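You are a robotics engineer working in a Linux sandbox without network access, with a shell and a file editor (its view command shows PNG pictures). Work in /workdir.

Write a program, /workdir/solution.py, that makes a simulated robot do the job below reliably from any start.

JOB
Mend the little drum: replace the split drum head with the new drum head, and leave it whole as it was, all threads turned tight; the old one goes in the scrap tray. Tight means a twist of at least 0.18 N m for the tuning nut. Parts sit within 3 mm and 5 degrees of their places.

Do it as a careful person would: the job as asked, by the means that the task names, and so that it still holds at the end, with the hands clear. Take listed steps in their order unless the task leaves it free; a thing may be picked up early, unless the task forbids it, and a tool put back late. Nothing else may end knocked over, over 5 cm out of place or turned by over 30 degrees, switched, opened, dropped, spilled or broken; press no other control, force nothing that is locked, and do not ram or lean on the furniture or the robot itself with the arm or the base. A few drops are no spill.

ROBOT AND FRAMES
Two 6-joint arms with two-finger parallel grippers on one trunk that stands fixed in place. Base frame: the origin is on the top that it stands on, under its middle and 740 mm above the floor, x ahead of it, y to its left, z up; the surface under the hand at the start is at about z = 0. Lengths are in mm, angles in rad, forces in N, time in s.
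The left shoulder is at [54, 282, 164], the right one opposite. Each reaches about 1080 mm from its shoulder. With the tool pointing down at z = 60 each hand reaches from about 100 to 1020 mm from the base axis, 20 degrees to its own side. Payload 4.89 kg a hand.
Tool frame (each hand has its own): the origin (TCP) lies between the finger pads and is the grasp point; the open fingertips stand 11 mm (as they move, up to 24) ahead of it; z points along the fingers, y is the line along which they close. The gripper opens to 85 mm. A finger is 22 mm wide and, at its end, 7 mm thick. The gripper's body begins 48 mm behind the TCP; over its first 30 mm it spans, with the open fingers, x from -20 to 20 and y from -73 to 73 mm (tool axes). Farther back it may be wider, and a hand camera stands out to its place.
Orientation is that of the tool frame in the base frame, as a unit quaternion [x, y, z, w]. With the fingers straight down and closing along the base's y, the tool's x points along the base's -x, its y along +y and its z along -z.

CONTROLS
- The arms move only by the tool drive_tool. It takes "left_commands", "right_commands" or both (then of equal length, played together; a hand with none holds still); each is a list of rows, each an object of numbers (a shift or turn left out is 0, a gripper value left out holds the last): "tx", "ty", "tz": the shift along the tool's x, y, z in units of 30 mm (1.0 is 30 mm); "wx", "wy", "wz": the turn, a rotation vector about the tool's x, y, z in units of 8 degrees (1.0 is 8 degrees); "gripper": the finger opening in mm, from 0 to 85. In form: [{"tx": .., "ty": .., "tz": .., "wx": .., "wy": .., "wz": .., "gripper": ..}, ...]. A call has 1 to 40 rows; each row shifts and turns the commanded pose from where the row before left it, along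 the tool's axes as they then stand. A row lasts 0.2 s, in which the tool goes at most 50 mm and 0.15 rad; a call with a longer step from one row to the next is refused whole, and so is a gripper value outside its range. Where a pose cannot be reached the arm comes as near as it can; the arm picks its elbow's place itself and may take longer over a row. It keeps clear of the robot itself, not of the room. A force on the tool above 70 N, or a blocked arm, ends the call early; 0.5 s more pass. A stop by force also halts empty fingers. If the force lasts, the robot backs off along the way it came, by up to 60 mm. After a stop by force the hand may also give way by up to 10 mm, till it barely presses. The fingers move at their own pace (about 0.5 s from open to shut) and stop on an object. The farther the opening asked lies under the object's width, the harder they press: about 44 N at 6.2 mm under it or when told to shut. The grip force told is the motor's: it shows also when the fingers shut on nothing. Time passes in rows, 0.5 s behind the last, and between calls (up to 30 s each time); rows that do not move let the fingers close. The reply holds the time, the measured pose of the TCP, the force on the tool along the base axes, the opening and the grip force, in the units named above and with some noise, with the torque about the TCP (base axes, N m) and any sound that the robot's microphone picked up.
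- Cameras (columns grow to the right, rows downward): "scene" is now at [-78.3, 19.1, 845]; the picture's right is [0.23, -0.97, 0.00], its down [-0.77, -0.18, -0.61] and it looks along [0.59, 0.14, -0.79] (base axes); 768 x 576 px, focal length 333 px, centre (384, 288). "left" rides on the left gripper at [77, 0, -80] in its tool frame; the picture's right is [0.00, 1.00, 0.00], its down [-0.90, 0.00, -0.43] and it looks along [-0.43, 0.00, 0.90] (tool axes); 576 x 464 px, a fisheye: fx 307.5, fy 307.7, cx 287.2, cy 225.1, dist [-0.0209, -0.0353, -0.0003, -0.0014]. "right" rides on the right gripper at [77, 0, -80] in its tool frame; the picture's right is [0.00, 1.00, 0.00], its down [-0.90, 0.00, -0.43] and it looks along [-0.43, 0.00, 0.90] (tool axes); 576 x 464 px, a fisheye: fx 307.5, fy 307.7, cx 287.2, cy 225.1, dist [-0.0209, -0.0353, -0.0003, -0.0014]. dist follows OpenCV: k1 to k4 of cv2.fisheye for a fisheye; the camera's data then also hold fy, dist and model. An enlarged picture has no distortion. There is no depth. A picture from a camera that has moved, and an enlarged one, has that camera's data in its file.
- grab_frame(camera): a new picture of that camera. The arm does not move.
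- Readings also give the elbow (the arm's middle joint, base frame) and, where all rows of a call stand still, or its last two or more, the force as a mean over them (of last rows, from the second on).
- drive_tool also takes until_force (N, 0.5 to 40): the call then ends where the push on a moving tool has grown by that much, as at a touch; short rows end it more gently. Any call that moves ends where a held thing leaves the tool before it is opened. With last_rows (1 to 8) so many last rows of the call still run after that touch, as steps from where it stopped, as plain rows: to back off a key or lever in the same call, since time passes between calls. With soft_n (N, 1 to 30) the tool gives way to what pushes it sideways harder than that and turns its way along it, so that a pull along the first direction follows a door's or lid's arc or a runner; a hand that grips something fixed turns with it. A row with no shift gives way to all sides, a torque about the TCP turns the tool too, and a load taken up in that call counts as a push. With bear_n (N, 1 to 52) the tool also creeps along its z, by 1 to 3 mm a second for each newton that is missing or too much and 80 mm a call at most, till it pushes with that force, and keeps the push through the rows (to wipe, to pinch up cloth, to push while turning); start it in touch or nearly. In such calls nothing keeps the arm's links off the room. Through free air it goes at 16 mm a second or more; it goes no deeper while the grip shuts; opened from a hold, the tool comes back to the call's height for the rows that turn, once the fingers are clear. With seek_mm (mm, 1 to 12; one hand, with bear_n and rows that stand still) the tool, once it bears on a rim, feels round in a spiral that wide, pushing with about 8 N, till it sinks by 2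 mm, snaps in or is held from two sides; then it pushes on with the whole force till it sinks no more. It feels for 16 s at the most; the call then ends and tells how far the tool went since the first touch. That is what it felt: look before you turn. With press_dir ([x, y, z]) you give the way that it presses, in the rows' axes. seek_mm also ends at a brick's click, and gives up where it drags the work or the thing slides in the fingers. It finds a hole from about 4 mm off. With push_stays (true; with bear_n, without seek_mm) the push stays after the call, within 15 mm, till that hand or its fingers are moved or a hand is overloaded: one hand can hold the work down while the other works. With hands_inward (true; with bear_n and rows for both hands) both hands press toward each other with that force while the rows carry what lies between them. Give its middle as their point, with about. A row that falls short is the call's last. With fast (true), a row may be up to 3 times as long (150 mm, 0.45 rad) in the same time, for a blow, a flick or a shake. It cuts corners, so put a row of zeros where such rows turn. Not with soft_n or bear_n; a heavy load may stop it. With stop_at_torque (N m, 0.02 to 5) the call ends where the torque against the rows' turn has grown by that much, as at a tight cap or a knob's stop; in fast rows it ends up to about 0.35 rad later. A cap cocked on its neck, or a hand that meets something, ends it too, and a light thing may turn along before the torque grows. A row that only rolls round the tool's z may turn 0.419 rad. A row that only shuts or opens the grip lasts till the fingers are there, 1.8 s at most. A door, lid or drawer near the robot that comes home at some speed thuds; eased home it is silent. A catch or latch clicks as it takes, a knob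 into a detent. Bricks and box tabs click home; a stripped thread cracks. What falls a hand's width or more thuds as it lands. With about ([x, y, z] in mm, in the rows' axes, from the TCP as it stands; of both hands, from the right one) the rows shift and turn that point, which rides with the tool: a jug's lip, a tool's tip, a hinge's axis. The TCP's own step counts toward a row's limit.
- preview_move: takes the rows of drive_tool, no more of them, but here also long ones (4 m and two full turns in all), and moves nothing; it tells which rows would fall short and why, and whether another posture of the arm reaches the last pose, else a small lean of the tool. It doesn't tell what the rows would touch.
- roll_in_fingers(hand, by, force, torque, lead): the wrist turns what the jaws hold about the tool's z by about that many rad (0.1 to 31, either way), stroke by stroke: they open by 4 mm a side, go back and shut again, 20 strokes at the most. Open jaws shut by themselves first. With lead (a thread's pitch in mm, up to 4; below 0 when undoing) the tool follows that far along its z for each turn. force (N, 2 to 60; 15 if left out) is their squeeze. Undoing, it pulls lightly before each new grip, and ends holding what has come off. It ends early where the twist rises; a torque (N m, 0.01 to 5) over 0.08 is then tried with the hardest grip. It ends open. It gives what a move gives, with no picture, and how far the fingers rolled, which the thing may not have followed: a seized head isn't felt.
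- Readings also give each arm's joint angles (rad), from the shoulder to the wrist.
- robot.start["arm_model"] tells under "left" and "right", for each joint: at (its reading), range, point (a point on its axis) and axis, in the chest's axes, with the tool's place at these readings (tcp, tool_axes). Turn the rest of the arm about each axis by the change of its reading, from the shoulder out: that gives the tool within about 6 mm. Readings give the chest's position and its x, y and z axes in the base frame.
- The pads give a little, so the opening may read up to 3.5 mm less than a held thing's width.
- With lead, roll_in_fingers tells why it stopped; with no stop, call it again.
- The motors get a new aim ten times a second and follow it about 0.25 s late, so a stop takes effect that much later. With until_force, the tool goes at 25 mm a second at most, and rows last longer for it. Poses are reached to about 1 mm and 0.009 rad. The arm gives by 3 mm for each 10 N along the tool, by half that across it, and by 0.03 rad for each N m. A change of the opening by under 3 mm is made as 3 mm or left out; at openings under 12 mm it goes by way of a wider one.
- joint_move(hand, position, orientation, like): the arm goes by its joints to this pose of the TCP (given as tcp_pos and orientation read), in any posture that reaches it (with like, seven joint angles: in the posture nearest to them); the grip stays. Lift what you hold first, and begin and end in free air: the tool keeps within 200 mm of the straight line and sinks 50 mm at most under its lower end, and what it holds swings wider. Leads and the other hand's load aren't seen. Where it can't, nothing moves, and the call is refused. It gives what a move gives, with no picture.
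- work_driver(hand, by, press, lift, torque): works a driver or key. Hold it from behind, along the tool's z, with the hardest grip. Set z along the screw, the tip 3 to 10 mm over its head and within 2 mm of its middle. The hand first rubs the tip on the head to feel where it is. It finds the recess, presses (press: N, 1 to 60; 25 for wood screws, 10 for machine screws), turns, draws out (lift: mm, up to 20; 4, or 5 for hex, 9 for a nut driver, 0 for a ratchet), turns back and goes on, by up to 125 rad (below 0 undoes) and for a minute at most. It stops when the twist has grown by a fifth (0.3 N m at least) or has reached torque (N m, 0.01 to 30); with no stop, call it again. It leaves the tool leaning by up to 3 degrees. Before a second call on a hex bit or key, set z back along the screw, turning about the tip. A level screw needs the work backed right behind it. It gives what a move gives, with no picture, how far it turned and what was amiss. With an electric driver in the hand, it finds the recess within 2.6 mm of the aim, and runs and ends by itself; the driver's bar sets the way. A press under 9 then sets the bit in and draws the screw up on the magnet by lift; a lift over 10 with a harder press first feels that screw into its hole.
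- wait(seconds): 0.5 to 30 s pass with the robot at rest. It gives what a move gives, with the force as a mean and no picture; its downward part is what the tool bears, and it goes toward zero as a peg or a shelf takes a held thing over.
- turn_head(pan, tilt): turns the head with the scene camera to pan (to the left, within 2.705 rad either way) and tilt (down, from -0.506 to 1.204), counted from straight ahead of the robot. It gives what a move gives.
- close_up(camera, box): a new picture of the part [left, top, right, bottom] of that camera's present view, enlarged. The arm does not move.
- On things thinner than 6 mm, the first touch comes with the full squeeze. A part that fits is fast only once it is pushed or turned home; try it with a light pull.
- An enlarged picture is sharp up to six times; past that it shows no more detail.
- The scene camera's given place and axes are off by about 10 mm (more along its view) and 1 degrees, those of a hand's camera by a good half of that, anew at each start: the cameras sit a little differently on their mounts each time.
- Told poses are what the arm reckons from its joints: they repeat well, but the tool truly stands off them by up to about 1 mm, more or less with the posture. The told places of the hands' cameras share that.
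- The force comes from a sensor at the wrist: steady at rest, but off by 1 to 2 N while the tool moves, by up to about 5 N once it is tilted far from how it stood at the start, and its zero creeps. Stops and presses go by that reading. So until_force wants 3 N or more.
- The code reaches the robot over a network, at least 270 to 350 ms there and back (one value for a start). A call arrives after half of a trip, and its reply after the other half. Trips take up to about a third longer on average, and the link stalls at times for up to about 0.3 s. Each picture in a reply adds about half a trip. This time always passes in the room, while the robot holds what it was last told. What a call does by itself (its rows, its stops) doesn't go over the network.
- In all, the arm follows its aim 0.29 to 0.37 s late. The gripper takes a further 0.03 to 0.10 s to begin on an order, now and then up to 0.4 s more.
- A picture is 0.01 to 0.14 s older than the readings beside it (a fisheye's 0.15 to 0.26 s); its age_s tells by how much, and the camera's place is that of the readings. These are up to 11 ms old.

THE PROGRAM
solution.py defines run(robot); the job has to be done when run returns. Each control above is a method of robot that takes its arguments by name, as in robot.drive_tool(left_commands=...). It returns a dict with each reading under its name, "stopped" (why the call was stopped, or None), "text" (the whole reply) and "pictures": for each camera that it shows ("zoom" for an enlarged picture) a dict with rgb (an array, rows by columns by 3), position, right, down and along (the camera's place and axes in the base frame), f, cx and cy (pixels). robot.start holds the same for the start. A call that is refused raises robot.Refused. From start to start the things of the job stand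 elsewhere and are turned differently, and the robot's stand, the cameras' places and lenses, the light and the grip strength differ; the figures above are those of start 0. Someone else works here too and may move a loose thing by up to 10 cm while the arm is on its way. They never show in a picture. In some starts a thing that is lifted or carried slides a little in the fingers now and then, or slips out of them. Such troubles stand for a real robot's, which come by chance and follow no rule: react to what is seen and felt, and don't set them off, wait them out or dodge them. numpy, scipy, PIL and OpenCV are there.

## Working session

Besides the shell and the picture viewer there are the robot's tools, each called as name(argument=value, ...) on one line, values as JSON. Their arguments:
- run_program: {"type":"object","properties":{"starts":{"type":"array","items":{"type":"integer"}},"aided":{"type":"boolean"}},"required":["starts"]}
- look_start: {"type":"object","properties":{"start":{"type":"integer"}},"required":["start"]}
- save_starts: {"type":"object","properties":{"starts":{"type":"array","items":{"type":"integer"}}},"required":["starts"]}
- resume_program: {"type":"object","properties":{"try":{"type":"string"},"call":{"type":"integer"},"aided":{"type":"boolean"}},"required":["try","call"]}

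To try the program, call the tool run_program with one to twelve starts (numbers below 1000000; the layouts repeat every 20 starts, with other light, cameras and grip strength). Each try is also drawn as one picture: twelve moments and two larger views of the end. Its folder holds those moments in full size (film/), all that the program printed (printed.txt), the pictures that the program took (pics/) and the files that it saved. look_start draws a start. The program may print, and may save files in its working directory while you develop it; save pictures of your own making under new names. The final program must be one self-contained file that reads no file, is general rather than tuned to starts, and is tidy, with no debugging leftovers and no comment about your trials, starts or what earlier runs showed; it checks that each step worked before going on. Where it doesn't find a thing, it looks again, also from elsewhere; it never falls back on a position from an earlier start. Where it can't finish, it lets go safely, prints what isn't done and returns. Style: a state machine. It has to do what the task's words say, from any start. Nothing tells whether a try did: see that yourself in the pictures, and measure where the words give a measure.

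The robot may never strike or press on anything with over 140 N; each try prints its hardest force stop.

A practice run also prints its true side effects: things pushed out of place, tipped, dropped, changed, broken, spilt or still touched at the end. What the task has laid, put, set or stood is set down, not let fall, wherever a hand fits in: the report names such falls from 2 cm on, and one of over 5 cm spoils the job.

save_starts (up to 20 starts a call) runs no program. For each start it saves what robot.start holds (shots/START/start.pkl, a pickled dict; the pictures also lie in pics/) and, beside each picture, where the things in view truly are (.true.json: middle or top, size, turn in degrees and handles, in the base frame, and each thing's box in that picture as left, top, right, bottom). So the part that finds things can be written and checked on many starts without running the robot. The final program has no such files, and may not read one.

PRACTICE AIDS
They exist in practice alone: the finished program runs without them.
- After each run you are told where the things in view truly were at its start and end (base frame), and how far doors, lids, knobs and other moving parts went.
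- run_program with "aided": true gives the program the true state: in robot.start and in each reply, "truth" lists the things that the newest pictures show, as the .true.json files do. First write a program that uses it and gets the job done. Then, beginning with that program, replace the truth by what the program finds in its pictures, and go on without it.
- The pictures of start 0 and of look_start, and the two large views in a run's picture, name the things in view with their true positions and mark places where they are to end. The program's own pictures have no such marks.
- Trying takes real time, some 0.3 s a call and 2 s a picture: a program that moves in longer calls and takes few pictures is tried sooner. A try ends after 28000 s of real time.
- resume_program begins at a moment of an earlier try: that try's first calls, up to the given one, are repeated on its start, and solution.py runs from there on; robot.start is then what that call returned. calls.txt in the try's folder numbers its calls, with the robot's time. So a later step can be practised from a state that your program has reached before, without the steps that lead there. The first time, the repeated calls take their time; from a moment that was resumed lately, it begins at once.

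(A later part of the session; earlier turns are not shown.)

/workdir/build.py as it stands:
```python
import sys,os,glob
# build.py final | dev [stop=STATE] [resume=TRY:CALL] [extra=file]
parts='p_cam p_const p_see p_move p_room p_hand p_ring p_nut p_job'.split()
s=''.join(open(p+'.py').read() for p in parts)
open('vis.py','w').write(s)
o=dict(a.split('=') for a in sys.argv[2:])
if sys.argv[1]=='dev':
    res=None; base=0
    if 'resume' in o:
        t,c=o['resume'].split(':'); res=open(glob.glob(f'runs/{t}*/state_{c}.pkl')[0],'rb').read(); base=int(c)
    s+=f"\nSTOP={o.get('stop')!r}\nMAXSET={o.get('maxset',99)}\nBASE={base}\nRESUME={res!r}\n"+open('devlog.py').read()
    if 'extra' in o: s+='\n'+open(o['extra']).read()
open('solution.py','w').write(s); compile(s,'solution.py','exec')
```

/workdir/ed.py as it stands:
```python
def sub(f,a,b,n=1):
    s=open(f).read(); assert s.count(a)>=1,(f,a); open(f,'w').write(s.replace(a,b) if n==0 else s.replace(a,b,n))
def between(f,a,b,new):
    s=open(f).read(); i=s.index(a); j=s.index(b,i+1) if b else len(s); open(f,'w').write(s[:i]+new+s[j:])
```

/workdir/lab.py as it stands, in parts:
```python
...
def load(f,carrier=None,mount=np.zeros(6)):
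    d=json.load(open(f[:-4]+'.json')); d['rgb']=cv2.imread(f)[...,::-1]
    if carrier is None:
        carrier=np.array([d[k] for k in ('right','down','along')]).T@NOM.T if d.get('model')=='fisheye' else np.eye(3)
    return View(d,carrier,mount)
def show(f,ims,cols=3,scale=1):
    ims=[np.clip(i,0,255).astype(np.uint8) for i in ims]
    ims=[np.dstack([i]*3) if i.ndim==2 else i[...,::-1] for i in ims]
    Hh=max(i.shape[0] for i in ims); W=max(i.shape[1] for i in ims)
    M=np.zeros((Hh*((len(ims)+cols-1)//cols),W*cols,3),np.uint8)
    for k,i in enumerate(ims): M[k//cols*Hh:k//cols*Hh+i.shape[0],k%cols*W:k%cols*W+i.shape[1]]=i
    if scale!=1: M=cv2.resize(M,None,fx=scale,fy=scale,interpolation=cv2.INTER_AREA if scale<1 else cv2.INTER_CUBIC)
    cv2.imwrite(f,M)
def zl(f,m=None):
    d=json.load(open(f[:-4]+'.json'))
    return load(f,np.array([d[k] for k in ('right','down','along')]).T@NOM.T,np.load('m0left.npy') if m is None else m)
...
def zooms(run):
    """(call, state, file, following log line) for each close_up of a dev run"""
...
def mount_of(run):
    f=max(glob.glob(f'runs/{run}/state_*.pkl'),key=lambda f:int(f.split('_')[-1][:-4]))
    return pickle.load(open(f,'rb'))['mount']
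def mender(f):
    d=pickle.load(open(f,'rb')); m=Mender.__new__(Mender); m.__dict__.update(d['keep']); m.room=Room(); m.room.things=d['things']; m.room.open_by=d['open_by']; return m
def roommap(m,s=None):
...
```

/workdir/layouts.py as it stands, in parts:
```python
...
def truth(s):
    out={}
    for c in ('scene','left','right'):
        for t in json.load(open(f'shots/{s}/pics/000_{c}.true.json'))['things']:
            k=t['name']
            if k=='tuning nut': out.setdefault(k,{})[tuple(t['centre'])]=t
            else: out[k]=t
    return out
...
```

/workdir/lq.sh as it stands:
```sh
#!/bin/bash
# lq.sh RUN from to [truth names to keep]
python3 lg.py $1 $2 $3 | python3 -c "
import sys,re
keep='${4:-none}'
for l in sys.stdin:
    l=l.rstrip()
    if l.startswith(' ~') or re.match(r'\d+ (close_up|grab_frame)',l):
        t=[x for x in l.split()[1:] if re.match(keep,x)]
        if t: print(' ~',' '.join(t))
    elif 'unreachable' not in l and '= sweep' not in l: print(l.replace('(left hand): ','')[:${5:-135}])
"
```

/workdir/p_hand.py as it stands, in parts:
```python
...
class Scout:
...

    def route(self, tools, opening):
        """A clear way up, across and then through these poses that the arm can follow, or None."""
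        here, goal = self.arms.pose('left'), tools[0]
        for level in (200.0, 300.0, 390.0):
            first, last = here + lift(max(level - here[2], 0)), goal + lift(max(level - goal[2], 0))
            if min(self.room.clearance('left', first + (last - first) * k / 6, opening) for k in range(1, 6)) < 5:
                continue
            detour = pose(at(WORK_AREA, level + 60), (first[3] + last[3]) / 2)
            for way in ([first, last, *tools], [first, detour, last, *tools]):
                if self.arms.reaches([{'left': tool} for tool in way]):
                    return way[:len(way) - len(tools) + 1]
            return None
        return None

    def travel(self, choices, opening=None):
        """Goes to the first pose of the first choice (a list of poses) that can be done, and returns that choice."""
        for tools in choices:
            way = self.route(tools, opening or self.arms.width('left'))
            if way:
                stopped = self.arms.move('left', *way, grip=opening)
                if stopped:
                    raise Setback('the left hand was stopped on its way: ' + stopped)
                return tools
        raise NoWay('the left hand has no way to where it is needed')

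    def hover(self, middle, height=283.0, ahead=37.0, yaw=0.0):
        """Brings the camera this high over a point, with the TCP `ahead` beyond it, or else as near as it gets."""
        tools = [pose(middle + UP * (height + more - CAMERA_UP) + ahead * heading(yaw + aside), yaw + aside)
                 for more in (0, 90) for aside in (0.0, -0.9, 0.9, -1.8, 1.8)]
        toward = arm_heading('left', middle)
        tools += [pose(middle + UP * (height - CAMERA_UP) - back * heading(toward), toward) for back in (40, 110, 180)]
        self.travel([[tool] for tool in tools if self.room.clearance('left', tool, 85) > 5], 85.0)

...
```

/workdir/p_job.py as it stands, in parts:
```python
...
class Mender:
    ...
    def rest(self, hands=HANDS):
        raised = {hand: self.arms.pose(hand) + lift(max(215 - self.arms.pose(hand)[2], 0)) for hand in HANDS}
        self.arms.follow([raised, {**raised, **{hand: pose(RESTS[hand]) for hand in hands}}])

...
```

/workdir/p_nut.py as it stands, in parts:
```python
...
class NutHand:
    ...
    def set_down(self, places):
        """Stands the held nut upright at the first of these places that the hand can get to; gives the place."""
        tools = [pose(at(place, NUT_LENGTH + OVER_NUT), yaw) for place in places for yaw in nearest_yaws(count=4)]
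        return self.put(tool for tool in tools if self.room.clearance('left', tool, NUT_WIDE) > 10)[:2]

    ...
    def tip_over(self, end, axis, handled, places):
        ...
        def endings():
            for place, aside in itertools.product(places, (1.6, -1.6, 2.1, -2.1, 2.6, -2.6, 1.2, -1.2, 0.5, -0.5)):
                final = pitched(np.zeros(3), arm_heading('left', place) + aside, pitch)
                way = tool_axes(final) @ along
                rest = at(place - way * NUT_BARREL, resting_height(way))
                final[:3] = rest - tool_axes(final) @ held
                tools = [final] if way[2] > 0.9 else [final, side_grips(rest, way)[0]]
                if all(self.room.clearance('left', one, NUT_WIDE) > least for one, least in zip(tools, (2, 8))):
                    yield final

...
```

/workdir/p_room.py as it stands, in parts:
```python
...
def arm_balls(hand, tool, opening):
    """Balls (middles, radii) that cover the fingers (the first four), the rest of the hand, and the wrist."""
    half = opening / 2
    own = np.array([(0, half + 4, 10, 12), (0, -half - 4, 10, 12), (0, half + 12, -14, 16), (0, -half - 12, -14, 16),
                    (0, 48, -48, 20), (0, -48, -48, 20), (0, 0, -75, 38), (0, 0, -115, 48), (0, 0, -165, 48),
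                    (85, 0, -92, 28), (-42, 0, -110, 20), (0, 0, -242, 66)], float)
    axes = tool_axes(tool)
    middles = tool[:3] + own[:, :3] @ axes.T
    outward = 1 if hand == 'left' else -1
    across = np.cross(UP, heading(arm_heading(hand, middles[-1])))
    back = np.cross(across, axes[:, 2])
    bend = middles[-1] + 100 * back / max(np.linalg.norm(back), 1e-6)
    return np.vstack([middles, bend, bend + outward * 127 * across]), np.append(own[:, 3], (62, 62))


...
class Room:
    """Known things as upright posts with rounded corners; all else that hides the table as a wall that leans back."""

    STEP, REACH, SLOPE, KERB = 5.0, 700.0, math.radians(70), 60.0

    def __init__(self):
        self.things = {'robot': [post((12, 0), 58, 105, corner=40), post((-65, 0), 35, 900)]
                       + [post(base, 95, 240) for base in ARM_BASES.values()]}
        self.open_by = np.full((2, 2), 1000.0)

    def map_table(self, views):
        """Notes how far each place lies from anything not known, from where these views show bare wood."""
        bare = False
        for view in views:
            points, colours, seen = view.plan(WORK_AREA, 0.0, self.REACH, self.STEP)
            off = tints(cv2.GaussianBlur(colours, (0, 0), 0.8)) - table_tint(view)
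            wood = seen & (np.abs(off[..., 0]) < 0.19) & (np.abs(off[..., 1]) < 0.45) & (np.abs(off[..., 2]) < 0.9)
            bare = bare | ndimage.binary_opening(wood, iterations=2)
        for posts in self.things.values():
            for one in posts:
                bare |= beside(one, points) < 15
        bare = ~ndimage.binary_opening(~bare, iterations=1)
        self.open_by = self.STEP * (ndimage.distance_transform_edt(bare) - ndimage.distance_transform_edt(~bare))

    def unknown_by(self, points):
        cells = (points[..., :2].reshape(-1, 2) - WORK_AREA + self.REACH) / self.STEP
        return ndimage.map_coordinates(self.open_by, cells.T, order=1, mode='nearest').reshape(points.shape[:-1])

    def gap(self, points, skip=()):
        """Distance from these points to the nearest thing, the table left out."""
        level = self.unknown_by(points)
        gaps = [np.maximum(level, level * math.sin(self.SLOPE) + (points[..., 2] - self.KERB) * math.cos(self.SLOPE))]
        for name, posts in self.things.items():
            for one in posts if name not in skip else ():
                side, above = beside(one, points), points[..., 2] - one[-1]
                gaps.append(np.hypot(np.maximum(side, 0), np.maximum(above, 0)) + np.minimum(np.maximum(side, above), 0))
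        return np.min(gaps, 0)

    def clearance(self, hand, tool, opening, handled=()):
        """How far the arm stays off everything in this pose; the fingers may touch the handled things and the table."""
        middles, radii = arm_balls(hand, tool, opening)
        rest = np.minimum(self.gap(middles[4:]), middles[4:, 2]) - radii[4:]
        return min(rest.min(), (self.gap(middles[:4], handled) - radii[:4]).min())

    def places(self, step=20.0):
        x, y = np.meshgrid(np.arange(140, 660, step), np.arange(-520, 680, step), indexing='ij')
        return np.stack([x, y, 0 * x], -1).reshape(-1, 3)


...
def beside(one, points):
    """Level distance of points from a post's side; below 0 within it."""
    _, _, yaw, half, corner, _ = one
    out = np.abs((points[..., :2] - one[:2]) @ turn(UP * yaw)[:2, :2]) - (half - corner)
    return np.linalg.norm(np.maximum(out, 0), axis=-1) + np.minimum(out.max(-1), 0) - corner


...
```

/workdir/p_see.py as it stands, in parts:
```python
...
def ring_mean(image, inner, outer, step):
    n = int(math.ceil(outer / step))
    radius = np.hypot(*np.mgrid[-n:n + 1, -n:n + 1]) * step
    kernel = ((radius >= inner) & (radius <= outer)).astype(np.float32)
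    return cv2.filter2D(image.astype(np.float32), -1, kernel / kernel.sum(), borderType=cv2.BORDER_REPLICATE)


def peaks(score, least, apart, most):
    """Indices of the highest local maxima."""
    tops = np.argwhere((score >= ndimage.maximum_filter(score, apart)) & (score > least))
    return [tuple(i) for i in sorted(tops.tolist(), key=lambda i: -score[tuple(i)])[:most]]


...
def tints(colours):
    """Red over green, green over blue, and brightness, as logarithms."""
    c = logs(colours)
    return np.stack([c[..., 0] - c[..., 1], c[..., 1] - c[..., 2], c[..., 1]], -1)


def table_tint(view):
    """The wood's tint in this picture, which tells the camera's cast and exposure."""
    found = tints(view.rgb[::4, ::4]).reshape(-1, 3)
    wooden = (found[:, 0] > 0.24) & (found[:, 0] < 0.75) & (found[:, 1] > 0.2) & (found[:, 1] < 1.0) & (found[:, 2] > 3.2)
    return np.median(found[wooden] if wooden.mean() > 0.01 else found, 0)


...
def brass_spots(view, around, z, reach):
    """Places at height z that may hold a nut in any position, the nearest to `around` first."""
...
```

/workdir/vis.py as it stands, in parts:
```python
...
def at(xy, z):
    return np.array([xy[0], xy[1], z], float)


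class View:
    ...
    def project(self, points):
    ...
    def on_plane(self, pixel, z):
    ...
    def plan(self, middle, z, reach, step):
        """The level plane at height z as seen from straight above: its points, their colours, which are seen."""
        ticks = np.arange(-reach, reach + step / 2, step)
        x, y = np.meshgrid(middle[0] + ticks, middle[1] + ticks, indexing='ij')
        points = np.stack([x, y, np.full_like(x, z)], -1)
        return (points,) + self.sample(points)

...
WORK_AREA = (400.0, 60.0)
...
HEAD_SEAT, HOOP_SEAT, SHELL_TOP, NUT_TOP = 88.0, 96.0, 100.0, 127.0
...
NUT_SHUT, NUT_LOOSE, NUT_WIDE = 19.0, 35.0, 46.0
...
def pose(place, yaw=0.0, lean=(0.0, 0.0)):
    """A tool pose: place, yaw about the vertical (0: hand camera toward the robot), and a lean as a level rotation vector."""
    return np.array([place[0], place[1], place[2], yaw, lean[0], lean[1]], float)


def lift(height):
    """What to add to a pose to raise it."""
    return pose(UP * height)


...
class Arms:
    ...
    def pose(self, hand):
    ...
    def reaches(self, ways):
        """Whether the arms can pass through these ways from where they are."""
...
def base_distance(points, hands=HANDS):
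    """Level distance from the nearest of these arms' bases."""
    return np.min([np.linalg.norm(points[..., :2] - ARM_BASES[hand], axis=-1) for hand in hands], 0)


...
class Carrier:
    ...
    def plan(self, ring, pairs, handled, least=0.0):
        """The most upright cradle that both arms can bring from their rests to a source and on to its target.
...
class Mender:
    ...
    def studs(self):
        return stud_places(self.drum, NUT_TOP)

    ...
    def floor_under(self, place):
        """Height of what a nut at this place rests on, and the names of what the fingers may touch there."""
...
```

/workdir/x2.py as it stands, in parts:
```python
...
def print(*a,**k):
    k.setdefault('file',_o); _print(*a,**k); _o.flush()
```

```bash
cd /workdir && ./lq.sh 027_start25 378 420 'drumhoo' 130 | cut -c1-130
```

```text
378 convey>shift c 399.5 59.9 177.8 dz-0.7 d191.9 sq 13 13 side 1 -1 up -1.7 0.3 Mo 0.01 Ms 0.24 -0.17
 ~ drumhoo[413,67,160]y-61t1
379 tend>shift c 400.4 60.4 176.9 dz0.1 d191.7 sq 12 12 side 1 -1 up -1.5 0.4 Mo -0.03 Ms 0.26 -0.17
 ~ drumhoo[364,102,160]y-61t1
380 convey>shift c 351.2 95.2 176.8 dz-1.1 d192.0 sq 12 12 side 1 -1 up -1.3 -0.1 Mo 0.01 Ms 0.23 -0.25
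381 tend>shift c 350.7 95.2 177.2 dz-0.3 d192.2 sq 12 12 side 1 -1 up -1.0 0.3 Mo 0.02 Ms 0.21 -0.15
 ~ drumhoo[363,102,136]y-61t1
382 lower>shift c 350.2 95.0 152.3 dz0.0 d192.1 sq 12 11 side -0 0 up -1.1 0.5 Mo -0.04 Ms 0.14 -0.25
 ~ drumhoo[364,102,135]y-61t1
383 tend>shift c 350.7 94.7 152.1 dz-1.0 d191.5 sq 14 14 side 0 -0 up -1.0 0.3 Mo 0.03 Ms 0.16 -0.30
 ~ drumhoo[364,102,132]y-61t1
384 lower>shift c 350.9 95.1 149.1 dz-0.2 d191.7 sq 13 13 side 0 -1 up -0.9 0.2 Mo -0.03 Ms 0.24 -0.27
 ~ drumhoo[364,102,129]y-61t1
385 lower>shift c 351.0 94.8 146.1 dz-0.7 d191.6 sq 15 14 side 0 -1 up -1.3 0.1 Mo -0.04 Ms 0.18 -0.27
 ~ drumhoo[363,102,127]y-61t1
386 lower>shift c 350.5 94.6 143.3 dz-0.5 d191.6 sq 15 14 side 1 -1 up -0.5 -0.1 Mo -0.05 Ms 0.16 -0.21
 ~ drumhoo[364,101,125]y-61t1
387 lower>shift c 350.8 94.4 141.8 dz1.8 d191.8 sq 13 15 side 0 -1 up 4.3 1.7 Mo -0.05 Ms 0.20 -0.13
 ~ drumhoo[363,101,123]y-61t1
388 rub>shift c 350.9 94.9 140.2 dz-0.1 d191.7 sq 14 14 side 0 -1 up -1.3 -0.4 Mo -0.06 Ms 0.17 -0.27
 ~ drumhoo[363,102,120]y-61t2
389 lower>shift c 350.1 94.9 137.2 dz-0.3 d191.8 sq 12 13 side 0 -1 up -1.1 -0.6 Mo 0.13 Ms 0.19 -0.24
 ~ drumhoo[363,101,117]y-61t2
390 lower>shift c 350.7 94.8 133.8 dz-1.2 d191.7 sq 14 14 side 2 -2 up -1.5 -0.2 Mo 0.03 Ms 0.15 -0.30
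 ~ drumhoo[363,102,114]y-61t2
391 lower>shift c 350.7 95.0 131.2 dz-0.5 d192.0 sq 14 13 side -1 -1 up -0.5 0.0 Mo 0.04 Ms 0.07 -0.29
 ~ drumhoo[363,101,111]y-61t2
392 lower>shift c 350.9 94.6 127.8 dz-0.5 d191.7 sq 14 14 side 0 -1 up -1.5 -0.3 Mo -0.04 Ms 0.20 -0.18
 ~ drumhoo[363,101,108]y-61t2
393 lower>shift c 351.1 94.8 125.2 dz0.3 d191.7 sq 12 13 side -1 -1 up -0.8 0.5 Mo -0.04 Ms 0.22 -0.18
 ~ drumhoo[363,102,107]y-61t1
394 lower>shift c 350.6 94.9 124.0 dz-0.4 d191.7 sq 14 14 side -0 -2 up 3.2 3.7 Mo -0.03 Ms 0.11 -0.20
 ~ drumhoo[363,101,106]y-61t0
395 carry>release c 350.9 95.2 124.8 dz-0.3 d198.9 sq -1 -1 side 0 0 up -0.4 1.1 Mo 0.09 Ms 0.06 -0.16
396 carry>release c 350.5 95.0 151.9 dz0.6 d200.6 sq -0 -1 side 0 -0 up -0.2 0.4 Mo 0.03 Ms 0.02 -0.08
397 carry>release c 350.7 95.1 176.8 dz-0.7 d209.1 sq -0 -1 side 0 -0 up -0.3 0.7 Mo -0.01 Ms 0.04 -0.12
398 carry>rest c 360.3 -187.1 286.9 dz-143.7 d756.5 sq 0 0 side 1 -0 up -0.1 0.5 Mo 0.03 Ms -0.04 -0.03
##### seat_hoop 398
400 hover>travel l 388.1 94.5 317.6 0.00 F 0.2 0.3 0.2 M -0.03 0.02 -0.01 w 85.1
 = locate [([351.64, 95.22, 115.96]), 0.0, '']
 = see_hoop_on_drum [(-0.04), {0: ([444.07, 145.05, 127. ]), 1: ([262.11, 150.07, 127. ]), 2: ([348.58, -9.74, 127. ])}, {}]
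##### nuts_on 401
```

```bash
cd /workdir && python3 build.py dev resume=026_start32:125 stop=hoop_off maxset=3
```

```text
(no output)
```

resume_program(try="026_start32", call=125, aided=true)

```text
start 32: the program ran to its end; ended at 429 s after 166 calls; force stops 3, the hardest at 144 N; side effects: little drum leaflet is still touched; picture: runs/028_start32/film.png
truly, at the start (base frame, mm): drum shell middle [370.0, 71.0, 58.0], turned -104.0 degrees; new drum head middle [290.0, 328.0, 37.0], turned -174.0 degrees; drum hoop middle [371.0, 71.0, 106.0], turned -104.0 degrees; tuning nut middle [459.0, 49.0, 113.0], turned -104.0 degrees; tuning nut middle [328.0, 175.0, 113.0], turned -104.0 degrees; tuning nut middle [285.0, -2.0, 113.0], turned -104.0 degrees; split drum head middle [357.0, 74.0, 95.0], turned -104.0 degrees; scrap top [400.0, -230.0, 4.0], turned -90.0 degrees; drum leaflet middle [672.0, 81.0, 133.0], turned -83.0 degrees; scrap tray middle [400.0, -230.0, 15.0], turned -90.0 degrees; stock box middle [760.0, 450.0, 28.0], turned -89.0 degrees
truly, at the end (base frame, mm): drum shell middle [370.0, 71.0, 58.0], turned -104.0 degrees; new drum head middle [290.0, 328.0, 37.0], turned -174.0 degrees; drum hoop middle [371.0, 71.0, 106.0], turned -103.0 degrees; tuning nut middle [359.0, 641.0, 14.0], turned 22.0 degrees; tuning nut middle [536.0, 629.0, 14.0], turned 25.0 degrees; tuning nut middle [285.0, -2.0, 113.0], turned -103.0 degrees; split drum head middle [357.0, 74.0, 95.0], turned -103.0 degrees; scrap top [400.0, -230.0, 4.0], turned -90.0 degrees; drum leaflet middle [697.0, 101.0, 133.0], turned -87.0 degrees; stock box middle [760.0, 450.0, 28.0], turned -89.0 degrees
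Setback while taking the tuning nuts off: the left hand was stopped on its way: stopped in row 17 (left hand): the force on the tool passed its limit at 144 N (the readings are from after the stop); the commanded pose is now the measured one.
Setback while taking the tuning nuts off: the left hand was stopped on its way: stopped in row 15 (left hand): the force on the tool passed its limit at 93 N (the readings are from after the stop); the commanded pose is now the measured one.
Setback while taking the tuning nuts off: the left hand was stopped on its way: stopped in row 15 (left hand): the force on the tool passed its limit at 110 N (the readings are from after the stop); the commanded pose is now the measured one.
```

```bash
cd /workdir && ./lq.sh 028_start32 125 260 'none' 130 | cut -c1-130 | grep -vE "regrip|unscrew"
```

```text
##### nuts_off 126
128 hover>travel l 396.6 73.5 318.6 0.00 F 0.4 0.7 -0.1 M -0.10 0.07 0.01 w 85.2
 = locate [([357.22, 74.26, 115.9 ]), 0.0, '']
 = see_hoop_on_drum [(-0.1), {0: ([459.37, 49.98, 127. ]), 1: ([327.2 , 174.87, 127. ]), 2: ([284.99, -2.14, 127. ])}, {2: ([284.9
131 hover>travel l 437.0 59.8 217.2 0.00 F 0.2 0.2 0.4 M -0.02 0.02 -0.02 w 85.2
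134 hover>travel l 472.8 170.2 109.1 0.00 F 0.6 0.8 0.1 M -0.08 0.08 -0.02 w 85.2
137 hover>travel l 460.5 -102.6 109.3 -0.00 F 0.8 0.5 -0.4 M -0.06 0.09 0.00 w 85.2
140 hover>travel l 477.2 61.1 369.1 0.00 F 0.7 0.3 -0.1 M -0.04 0.08 0.00 w 85.2
143 hover>travel l 472.8 123.4 108.8 0.90 F 0.3 0.4 0.2 M -0.04 0.05 0.01 w 85.2
146 hover>travel l 701.1 380.6 109.6 0.00 F 0.3 0.4 0.1 M -0.07 0.02 -0.01 w 85.2
149 hover>travel l 545.1 100.2 370.0 0.00 F 0.1 0.7 -0.2 M -0.08 0.03 -0.01 w 85.2
152 hover>travel l 532.6 221.7 109.0 -0.13 F 0.1 0.2 0.0 M -0.03 0.01 0.00 w 85.2
155 hover>travel l 265.2 63.3 370.8 -0.00 F 0.7 0.6 -0.2 M -0.10 0.11 -0.02 w 85.2
158 hover>travel l 434.7 -105.3 108.0 -0.00 F 0.4 0.4 0.2 M -0.09 0.07 0.01 w 85.2
161 hover>travel l 539.6 -262.4 110.1 0.00 F 0.6 0.3 0.2 M -0.03 0.10 0.01 w 85.2
172 hover>travel l 789.7 48.4 197.9 0.00 F 0.1 0.5 0.2 M -0.06 0.01 0.01 w 85.2
175 hover>travel l 800.5 206.8 201.4 -0.01 F -14.4 -8.1 3.0 M 0.73 -1.36 -0.23 w 85.2
198 hover>travel l 491.0 -211.0 129.8 -0.79 F 0.5 0.1 0.3 M -0.03 0.08 0.03 w 85.2
201 hover>travel l 527.9 -199.8 370.5 -0.01 F 0.0 0.7 -0.5 M -0.07 0.02 -0.01 w 85.2
204 hover>travel l 529.4 -146.9 108.7 0.00 F 0.1 0.5 0.3 M -0.08 0.02 0.01 w 85.2
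207 hover>travel l 528.6 -171.7 109.1 0.00 F 0.2 0.2 0.0 M -0.02 0.01 0.01 w 85.2
210 hover>travel l 528.9 -238.0 108.6 0.00 F 0.4 0.4 0.0 M -0.02 0.04 0.02 w 85.2
219 hover>travel l 607.5 291.1 109.8 0.00 F 0.0 0.6 0.2 M -0.08 0.00 -0.01 w 85.2
234 hover>travel l 336.9 298.7 369.5 0.00 F 0.4 0.1 0.0 M -0.02 0.07 -0.01 w 85.2
237 hover>travel l 393.5 338.5 108.8 0.00 F 0.2 0.5 0.1 M -0.06 0.03 0.02 w 85.2
240 hover>travel l 543.5 155.9 108.6 -0.25 F 0.4 0.2 0.2 M -0.03 0.07 -0.03 w 85.2
243 hover>travel l 376.8 388.7 108.9 -0.00 F 0.2 0.4 0.2 M -0.04 0.04 0.02 w 85.2
246 hover>travel l 777.4 123.4 267.1 -0.91 F 1.8 2.7 4.9 M -0.18 0.11 -0.01 w 83.6 ST 17 the force on the tool passed
!!!!! setback the left hand was stopped on its way: stopped in row 17 the force on the tool passed its limit at 144 N (the reading
247 let_go>rest c 409.6 -115.5 359.5 dz-1.8 d888.8 sq 0 0 side 0 1 up 0.1 0.0 Mo 0.19 Ms -0.01 0.02
##### nuts_off 247
249 hover>travel l 393.9 73.8 319.8 0.00 F 0.1 0.8 0.1 M -0.10 0.00 -0.01 w 84.0
 = locate [([357.38, 74.24, 115.65]), 0.0, '']
 = see_hoop_on_drum [(-0.35), {0: ([459.54, 49.99, 127. ]), 1: ([327.3 , 174.84, 127. ]), 2: ([285.18, -2.07, 127. ])}, {2: ([285.
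252 hover>travel l 437.1 60.4 217.2 -0.01 F 0.4 0.4 0.0 M -0.03 0.08 -0.03 w 84.0
255 hover>travel l 470.2 172.5 109.3 0.00 F 0.4 0.0 0.2 M 0.01 0.04 -0.01 w 84.0
258 hover>travel l 445.4 -104.4 108.5 0.00 F 0.4 0.3 0.3 M -0.03 0.05 -0.02 w 84.0
```

```bash
cd /workdir && python3 build.py final && ls runs/028_start32/pics | grep -E "left.png" | tr '\n' ' '; cat > t12.py <<'E'
from lab import *
m=mender('runs/028_start32/state_247.pkl'); mt=mount_of('028_start32')
im=roommap(m,32)
fs=sorted(glob.glob('runs/028_start32/pics/*_left.png'))[2:7]
ims=[im]
for f in fs:
    v=zl(f,mt); c=np.ascontiguousarray(v.rgb)
    for lv,col in ((0,(255,0,0)),(44,(0,255,0)),(102,(0,128,255))):
        for s in brass_spots(v,WORK_AREA,lv+14,700):
            if abs(m.floor_under(s)[0]-lv)<=20: cv2.circle(c,tuple(int(x) for x in v.project(s)),12,col,1)
    ims.append(c)
show('v/a.png',ims,cols=3)
E
python3 t12.py
```

```text
156_left.png 173_left.png 182_left.png 189_left.png 237_left.png 271_left.png 300_left.png 322_left.png 
```

View /workdir/v/a.png

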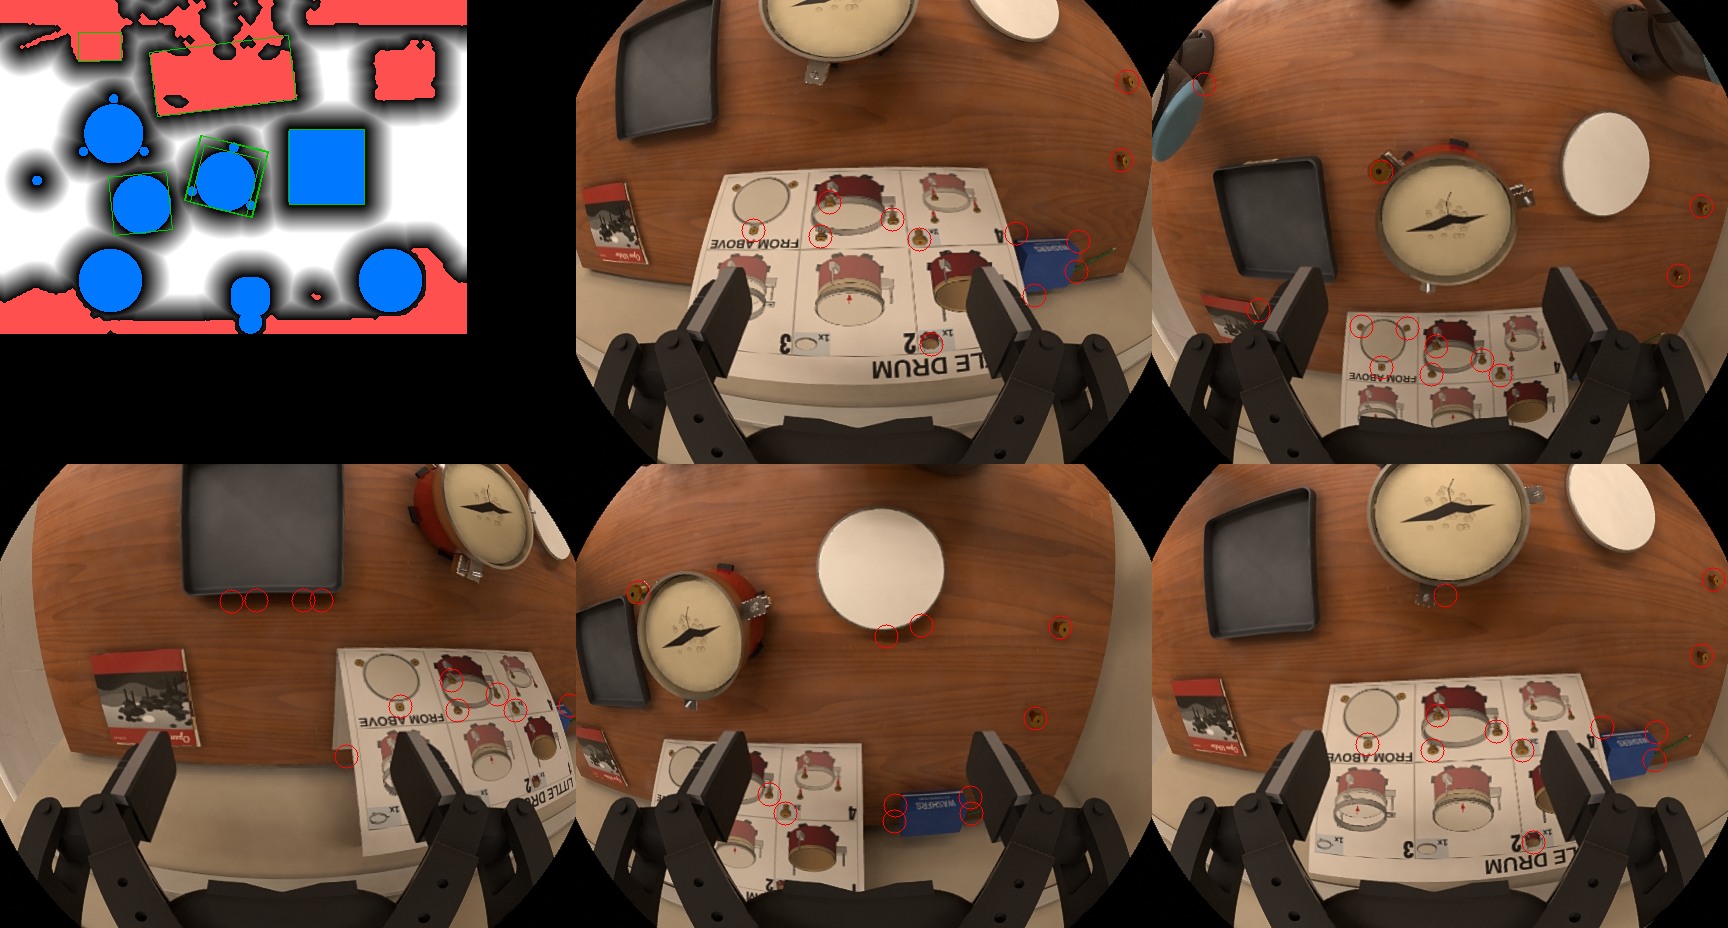

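```bash
cd /workdir && cat layouts.py | head -30; python3 - <<'E'
from layouts import truth
for s in range(20):
    t=truth(s)
    print(s,'; '.join(f"{n[:14]} {[int(v) for v in x['centre'][:2]]} {[int(v) for v in x['size']]} {int(x['yaw'])}" for n,x in t.items() if 'centre' in x and not any(k in n for k in('nut','hoop','split','shell','scrap t','new drum','round block'))))
E
ls runs/*/state_4[0-9].pkl | tr '\n' ' '
```

```text
import json,glob,numpy as np,pickle
def truth(s):
    out={}
    for c in ('scene','left','right'):
        for t in json.load(open(f'shots/{s}/pics/000_{c}.true.json'))['things']:
            k=t['name']
            if k=='tuning nut': out.setdefault(k,{})[tuple(t['centre'])]=t
            else: out[k]=t
    return out
if __name__=='__main__':
  for s in range(20):
    t=truth(s); st=pickle.load(open(f'shots/{s}/start.pkl','rb'))
    d=t['split drum head']; L=t['drum leaflet']; a=np.radians(L['yaw']+90); n=np.array([np.cos(a),np.sin(a)])
    c=np.array(d['centre'][:2]); front=(np.array(L['centre'][:2])-c)@n-L['size'][1]/2
    g=lambda k:[int(v) for v in t[k]['centre'][:2]] if k in t else None
    print(s,'drum',g('split drum head'),int(d['yaw']+90),'new',g('new drum head'),'tray',g('scrap tray'),'leaf',g('drum leaflet'),int(L['yaw']+90),'gap',int(front),'box',g('stock box'),[ (k,g(k)) for k in t if 'sleeve' in k or 'pencil' in k],'L',[int(v) for v in st['left_tcp_pos']],'R',[int(v) for v in st['right_tcp_pos']])
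0 drum leaflet [657, 150] [420, 193, 265] -95; stock box [760, 450] [130, 85, 55] -89; single sleeve [693, -454] [184, 184, 4] -93
1 drum leaflet [688, -20] [420, 193, 265] -83; stock box [760, 450] [130, 85, 55] -89; single sleeve [693, -454] [184, 184, 4] -93
2 drum leaflet [665, -30] [420, 193, 265] -92; stock box [710, 400] [130, 85, 55] -89
3 drum leaflet [634, 145] [420, 193, 265] -104; stock box [710, 550] [130, 85, 55] -89; pencil [725, 730] [170, 8, 7] -70
4 drum leaflet [662, 70] [420, 193, 265] -95; stock box [710, 500] [130, 85, 55] -89
5 drum leaflet [632, -16] [420, 193, 265] -94
6 drum leaflet [710, 16] [420, 193, 265] -95; stock box [760, 500] [130, 85, 55] -89; single sleeve [694, -404] [184, 184, 4] -93
7 drum leaflet [678, 118] [420, 193, 265] -96; stock box [760, 450] [130, 85, 55] -89
8 drum leaflet [619, 117] [420, 193, 265] -78; stock box [710, 500] [130, 85, 55] -89; pencil [725, 680] [170, 8, 7] -70
9 drum leaflet [723, 10] [420, 193, 265] -89
10 drum leaflet [659, 198] [420, 193, 265] -97; stock box [710, 500] [130, 85, 55] -89; single sleeve [643, -404] [184, 184, 4] -93
11 drum leaflet [674, 125] [420, 193, 265] -99; single sleeve [693, -454] [184, 184, 4] -93
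12 drum leaflet [672, 81] [420, 193, 265] -83; stock box [760, 450] [130, 85, 55] -89
13 drum leaflet [695, 6] [420, 193, 265] -88; stock box [760, 500] [130, 85, 55] -89; single sleeve [693, -404] [184, 184, 4] -93; pencil [775, 680] [170, 8, 7] -70
14 drum leaflet [707, 138] [420, 193, 265] -90
15 drum leaflet [672, -3] [420, 193, 265] -85; stock box [760, 500] [130, 85, 55] -89; single sleeve [693, -404] [184, 184, 4] -93; pencil [775, 680] [170, 8, 7] -70
16 drum leaflet [686, -16] [420, 193, 265] -86; single sleeve [693, -454] [184, 184, 4] -93; stock box [760, 450] [130, 85, 55] -89
17 drum leaflet [660, -1] [420, 193, 265] -94; single sleeve [638, -402] [184, 184, 4] -89
18 drum leaflet [695, 17] [420, 193, 265] -85
19 drum leaflet [629, 105] [420, 193, 265] -95; stock box [710, 550] [130, 85, 55] -89
runs/016_start11/state_48.pkl runs/016_start19/state_49.pkl runs/023_start0/state_43.pkl runs/023_start19/state_43.pkl runs/023_start2/state_43.pkl runs/023_start3/state_45.pkl runs/023_start5/state_43.pkl runs/023_start8/state_43.pkl runs/026_start21/state_43.pkl runs/026_start24/state_43.pkl runs/026_start25/state_43.pkl runs/026_start26/state_43.pkl runs/026_start28/state_43.pkl runs/026_start29/state_43.pkl runs/026_start30/state_43.pkl runs/026_start32/state_43.pkl runs/026_start33/state_43.pkl runs/026_start36/state_43.pkl runs/026_start38/state_43.pkl runs/026_start39/state_43.pkl 
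```

```bash
cd /workdir && cat > e13.py <<'E'
from ed import *
sub('p_room.py','''all else that hides the table as a wall that leans back."""

    STEP, REACH, SLOPE, KERB = 5.0, 700.0, math.radians(70), 60.0
''','''all else that hides the table as a wall.

    For work beside it the wall is taken to lean back; where there is a choice, it is taken to be sheer."""

    STEP, REACH, SLOPE, KERB, TALLEST, NARROW = 5.0, 700.0, math.radians(70), 60.0, 280.0, 30.0
''')
sub('p_room.py','''        bare = ~ndimage.binary_opening(~bare, iterations=1)
        self.open_by = self.STEP * (ndimage.distance_transform_edt(bare) - ndimage.distance_transform_edt(~bare))
''','''        labels, _ = ndimage.label(self.depth_in(~ndimage.binary_opening(~bare, iterations=1)) > self.NARROW)
        self.open_by = self.depth_in(self.depth_in(labels == np.bincount(labels[labels > 0]).argmax()) >= -self.NARROW)

    def depth_in(self, region):
        """How far within a region of the map each cell lies; below 0 outside it."""
        return self.STEP * (ndimage.distance_transform_edt(region) - ndimage.distance_transform_edt(~region))
''')
between('p_room.py','    def gap(self','        for name, posts','''    def gap(self, points, skip=(), sheer=False):
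        """Distance from these points to the nearest thing, the table left out."""
        level, z = self.unknown_by(points), points[..., 2]
        leaning = level * math.sin(self.SLOPE) + (z - self.KERB) * math.cos(self.SLOPE)
        gaps = [np.maximum(level, z - self.TALLEST if sheer else leaning)]
''')
sub('p_room.py','beside(one, points), points[..., 2] - one[-1]','beside(one, points), z - one[-1]')
between('p_room.py','    def clearance(self','    def places','''    def clearance(self, hand, tool, opening, handled=(), sheer=False):
        """How far the arm stays off everything in this pose; the fingers may touch the handled things and the table."""
        middles, radii = arm_balls(hand, tool, opening)
        fingers, body, wrist = np.split(middles, (4, 11))
        gaps = self.gap(fingers, handled, sheer), np.minimum(self.gap(body, (), sheer), body[:, 2]), self.gap(wrist)
        return (np.concatenate(gaps) - radii).min()

''')
sub('p_room.py','cover the fingers (the first four), the rest of the hand, and the wrist.','cover the fingers (four), the rest of the hand (seven), and the wrist.')
between('p_hand.py','    def route(self','    def travel(self','''    def is_clear(self, way, opening):
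        return all(self.room.clearance('left', tool, opening, sheer=True) > 5
                   for first, last in zip(way, way[1:]) for tool in np.linspace(first, last, 15))

    def route(self, tools, opening):
        """A clear way up, across and then through these poses that the arm can follow, or None."""
        here, goal = self.arms.pose('left'), tools[0]
        for level in (200.0, 310.0, 390.0):
            first, last = here + lift(max(level - here[2], 0)), goal + lift(max(level - goal[2], 0))
            detour = pose(at(WORK_AREA, level + 60), (first[3] + last[3]) / 2)
            ways = [way for way in ([first, last], [first, detour, last]) if self.is_clear(way, opening)]
            if ways:
                return next((way + [goal] for way in ways if self.arms.reaches([{'left': tool} for tool in way + tools])), None)
        return None

''')
sub('p_hand.py',"if self.room.clearance('left', tool, 85) > 5]","if self.room.clearance('left', tool, 85, sheer=True) > 5]")
sub('p_nut.py',"self.room.clearance('left', tool, NUT_WIDE) > 10","self.room.clearance('left', tool, NUT_WIDE, sheer=True) > 10")
sub('p_nut.py',"self.room.clearance('left', one, NUT_WIDE) > least","self.room.clearance('left', one, NUT_WIDE, sheer=True) > least")
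sub('p_job.py',"lift(max(215 - self","lift(max(300 - self")
E
python3 e13.py && python3 build.py final && cat > t12.py <<'E'
from lab import *
import sys
ims=[]; os.makedirs('rm',exist_ok=True)
for f in sorted(glob.glob('runs/02[36]_*/state_4[35].pkl')):
    run=f.split('/')[1]; s=int(run.split('start')[1]); m=mender(f); mt=mount_of(run)
    fs=sorted(glob.glob(f'runs/{run}/pics/*_left.png'))[2:13]
    hoop=m.room.things.pop('hoop')
    m.room.map_table([zl(x,mt) for x in fs]); m.room.things['hoop']=hoop
    np.save(f'rm/{s%20}.npy',m.room.open_by)
    im=roommap(m,s); cv2.putText(im,str(s),(5,25),0,0.8,(0,0,0),2); ims.append(im)
show('v/a.png',ims,cols=5,scale=0.75)
E
python3 t12.py
```

```text
(no output)
```

View /workdir/v/a.png

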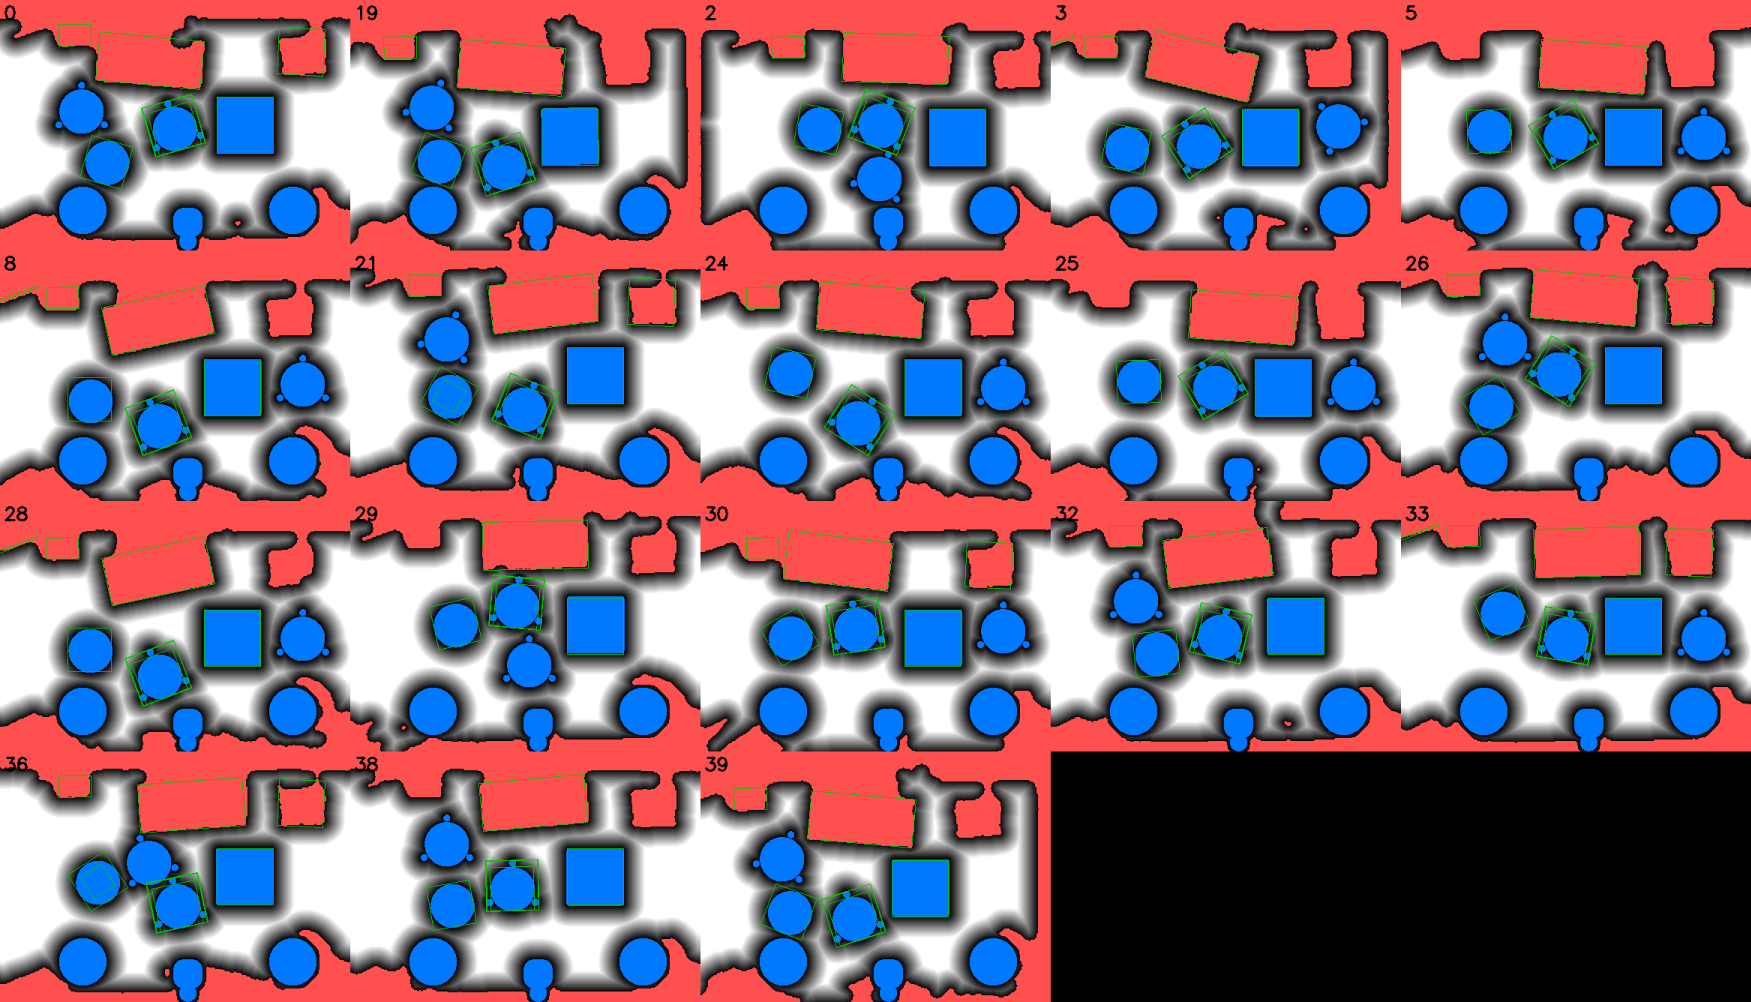

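```bash
cd /workdir && cat > t13.py <<'E'
from lab import *
np.set_printoptions(precision=2,suppress=True,linewidth=200)
def feats(view,around,z,reach):
    step=2.0
    points, colours, seen = view.plan(around, z, reach, step)
    t=tints(colours)-table_tint(view); y=t[...,1]
    inner=ring_mean(y,0,9,step); sur=ring_mean(y,22,30,step)
    sc=(inner-sur)*(ring_mean(seen,0,15,step)>0.99)
    r0=ring_mean(t[...,0],0,9,step); l=ring_mean(t[...,2],0,9,step)
    return [(points[i],sc[i],inner[i],r0[i],l[i]) for i in peaks(sc,0.15,13,60)]
T=[];F=[]
def add(run,f,m,mt,nuts):
    v=zl(f,mt)
    for p,sc,inn,r0,l in feats(v,WORK_AREA,14,700):
        if m.floor_under(p)[0]>20 or m.room.unknown_by(p)<8 or base_distance(p)<110: continue
        seen=v.on_plane(v.project(p),NUT_TOP-8)
        if np.linalg.norm(m.studs()-seen,axis=1).min()<25: continue
        d=min([np.linalg.norm(p[:2]-n) for n in nuts]+[999])
        (T if d<25 else F).append((sc,inn,r0,l,np.linalg.norm(p-v.place),int(run.split('start')[1]),p[0],p[1]))
run='028_start32'; m=mender('runs/028_start32/state_247.pkl'); m.room.open_by=np.load('rm/12.npy'); mt=mount_of(run)
for f in sorted(glob.glob(f'runs/{run}/pics/*_left.png'))[2:]: add(run,f,m,mt,[(359,641),(536,629)])
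for f in sorted(glob.glob('runs/02[36]_*/state_4[35].pkl')):
    run=f.split('/')[1]; s=int(run.split('start')[1]); m=mender(f); mt=mount_of(run); m.room.open_by=np.load(f'rm/{s%20}.npy')
    for x in sorted(glob.glob(f'runs/{run}/pics/*_left.png'))[6:13]: add(run,x,m,mt,[])
    Z=zooms(run)
    for i,(c,st,ff,l) in enumerate(Z):
        if 'find_loose' in l:
            n=[float(x) for x in re.findall(r'-?\d+\.\d*',l)]
            add(run,Z[i-1][2],m,mt,[np.array(n[:2])+np.array(n[3:5])*14]+[np.array(x) for pk in glob.glob(f'runs/{run}/state_1[3-6]?.pkl') for x in pickle.load(open(pk,'rb'))['keep']['loose']])
T=np.array(T);F=np.array(F); np.savez('rm/tf',T=T,F=F)
print(len(T),len(F))
for n,A in (('T',T),('F',F)): print(n); print(np.percentile(A[:,:5],[0,2,10,50,90,98,100],axis=0))
print(T[np.argsort(T[:,1])[:8]]); print(F[np.argsort(-np.minimum(F[:,0],F[:,1]))[:14]])
E
python3 t13.py
```

```text
Traceback (most recent call last):
  File "/workdir/t13.py", line 24, in <module>
    for x in sorted(glob.glob(f'runs/{run}/pics/*_left.png'))[6:13]: add(run,x,m,mt,[])
                                                                     ~~~^^^^^^^^^^^^^^^
  File "/workdir/t13.py", line 15, in add
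    if m.floor_under(p)[0]>20 or m.room.unknown_by(p)<8 or base_distance(p)<110: continue
       ~~~~~~~~~~~~~^^^
  File "/workdir/vis.py", line 1341, in floor_under
    on_head = self.scrapped and np.linalg.norm(place[:2] - self.tray[:2]) < 85
              ^^^^^^^^^^^^^
AttributeError: 'Mender' object has no attribute 'scrapped'
```

```bash
cd /workdir && sed -i "s/m=Mender.__new__(Mender); /m=Mender.__new__(Mender); m.scrapped=False; /" lab.py && python3 t13.py
```

```text
77 4555
T
[[  0.15   0.2   -0.05  -0.72 268.99]
 [  0.19   0.26  -0.04  -0.7  269.73]
 [  0.56   0.64  -0.04  -0.52 276.46]
 [  0.63   0.71  -0.01  -0.29 291.02]
 [  0.73   0.84   0.18  -0.14 640.29]
 [  0.9    0.97   0.22  -0.04 734.36]
 [  0.93   0.99   0.23   0.01 790.6 ]]
F
[[   0.15   -0.48   -0.68   -2.17  279.11]
 [   0.15   -0.17   -0.25   -0.99  332.64]
 [   0.16   -0.06   -0.03   -0.63  448.86]
 [   0.19    0.05    0.01   -0.25  582.71]
 [   0.31    0.18    0.07    0.    766.72]
 [   0.39    0.39    0.16    0.2   894.77]
 [   0.74    0.82    0.39    0.75 1116.35]]
[[  0.15   0.2    0.06  -0.06 291.02  26.   628.   502.  ]
 [  0.18   0.25   0.08  -0.45 368.24  26.   598.   506.  ]
 [  0.2    0.27   0.08  -0.53 302.14  29.   414.   576.  ]
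 [  0.19   0.28   0.1   -0.54 357.98  39.   518.   660.  ]
 [  0.46   0.47   0.14  -0.48 311.91  36.   388.   598.  ]
 [  0.46   0.61   0.2   -0.72 358.42  33.   552.   560.  ]
 [  0.62   0.62  -0.01  -0.03 298.58   2.   422.   500.  ]
 [  0.55   0.64  -0.04  -0.29 270.67  38.   504.     0.  ]]
[[   0.74    0.82    0.07   -0.27  337.13    0.    458.    660.  ]
 [   0.7     0.66    0.01   -0.01  307.37    0.    462.    658.  ]
 [   0.5     0.49    0.17   -1.03  434.07   29.    526.   -176.  ]
 [   0.51    0.47    0.19   -0.96  448.05   33.    526.   -136.  ]
 [   0.47    0.46    0.18   -0.86  457.41   33.    526.    -88.  ]
 [   0.46    0.47    0.15   -0.74  440.88   24.    508.    382.  ]
 [   0.45    0.51    0.17   -0.67  442.17   33.    532.    408.  ]
 [   0.47    0.45    0.17   -0.99  435.17   21.    526.   -180.  ]
 [   0.45    0.55    0.18   -0.68  442.45   24.    514.    412.  ]
 [   0.46    0.44    0.16   -1.01  436.58   29.    524.   -146.  ]
 [   0.43    0.44    0.22   -0.73  485.45   33.    366.    188.  ]
 [   0.43    0.44    0.13   -0.68  463.12   39.    360.    412.  ]
 [   0.43    0.46    0.15   -0.89  458.71   26.    526.    -88.  ]
 [   0.43    0.44    0.23   -0.77  507.      2.    430.    130.  ]]
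```

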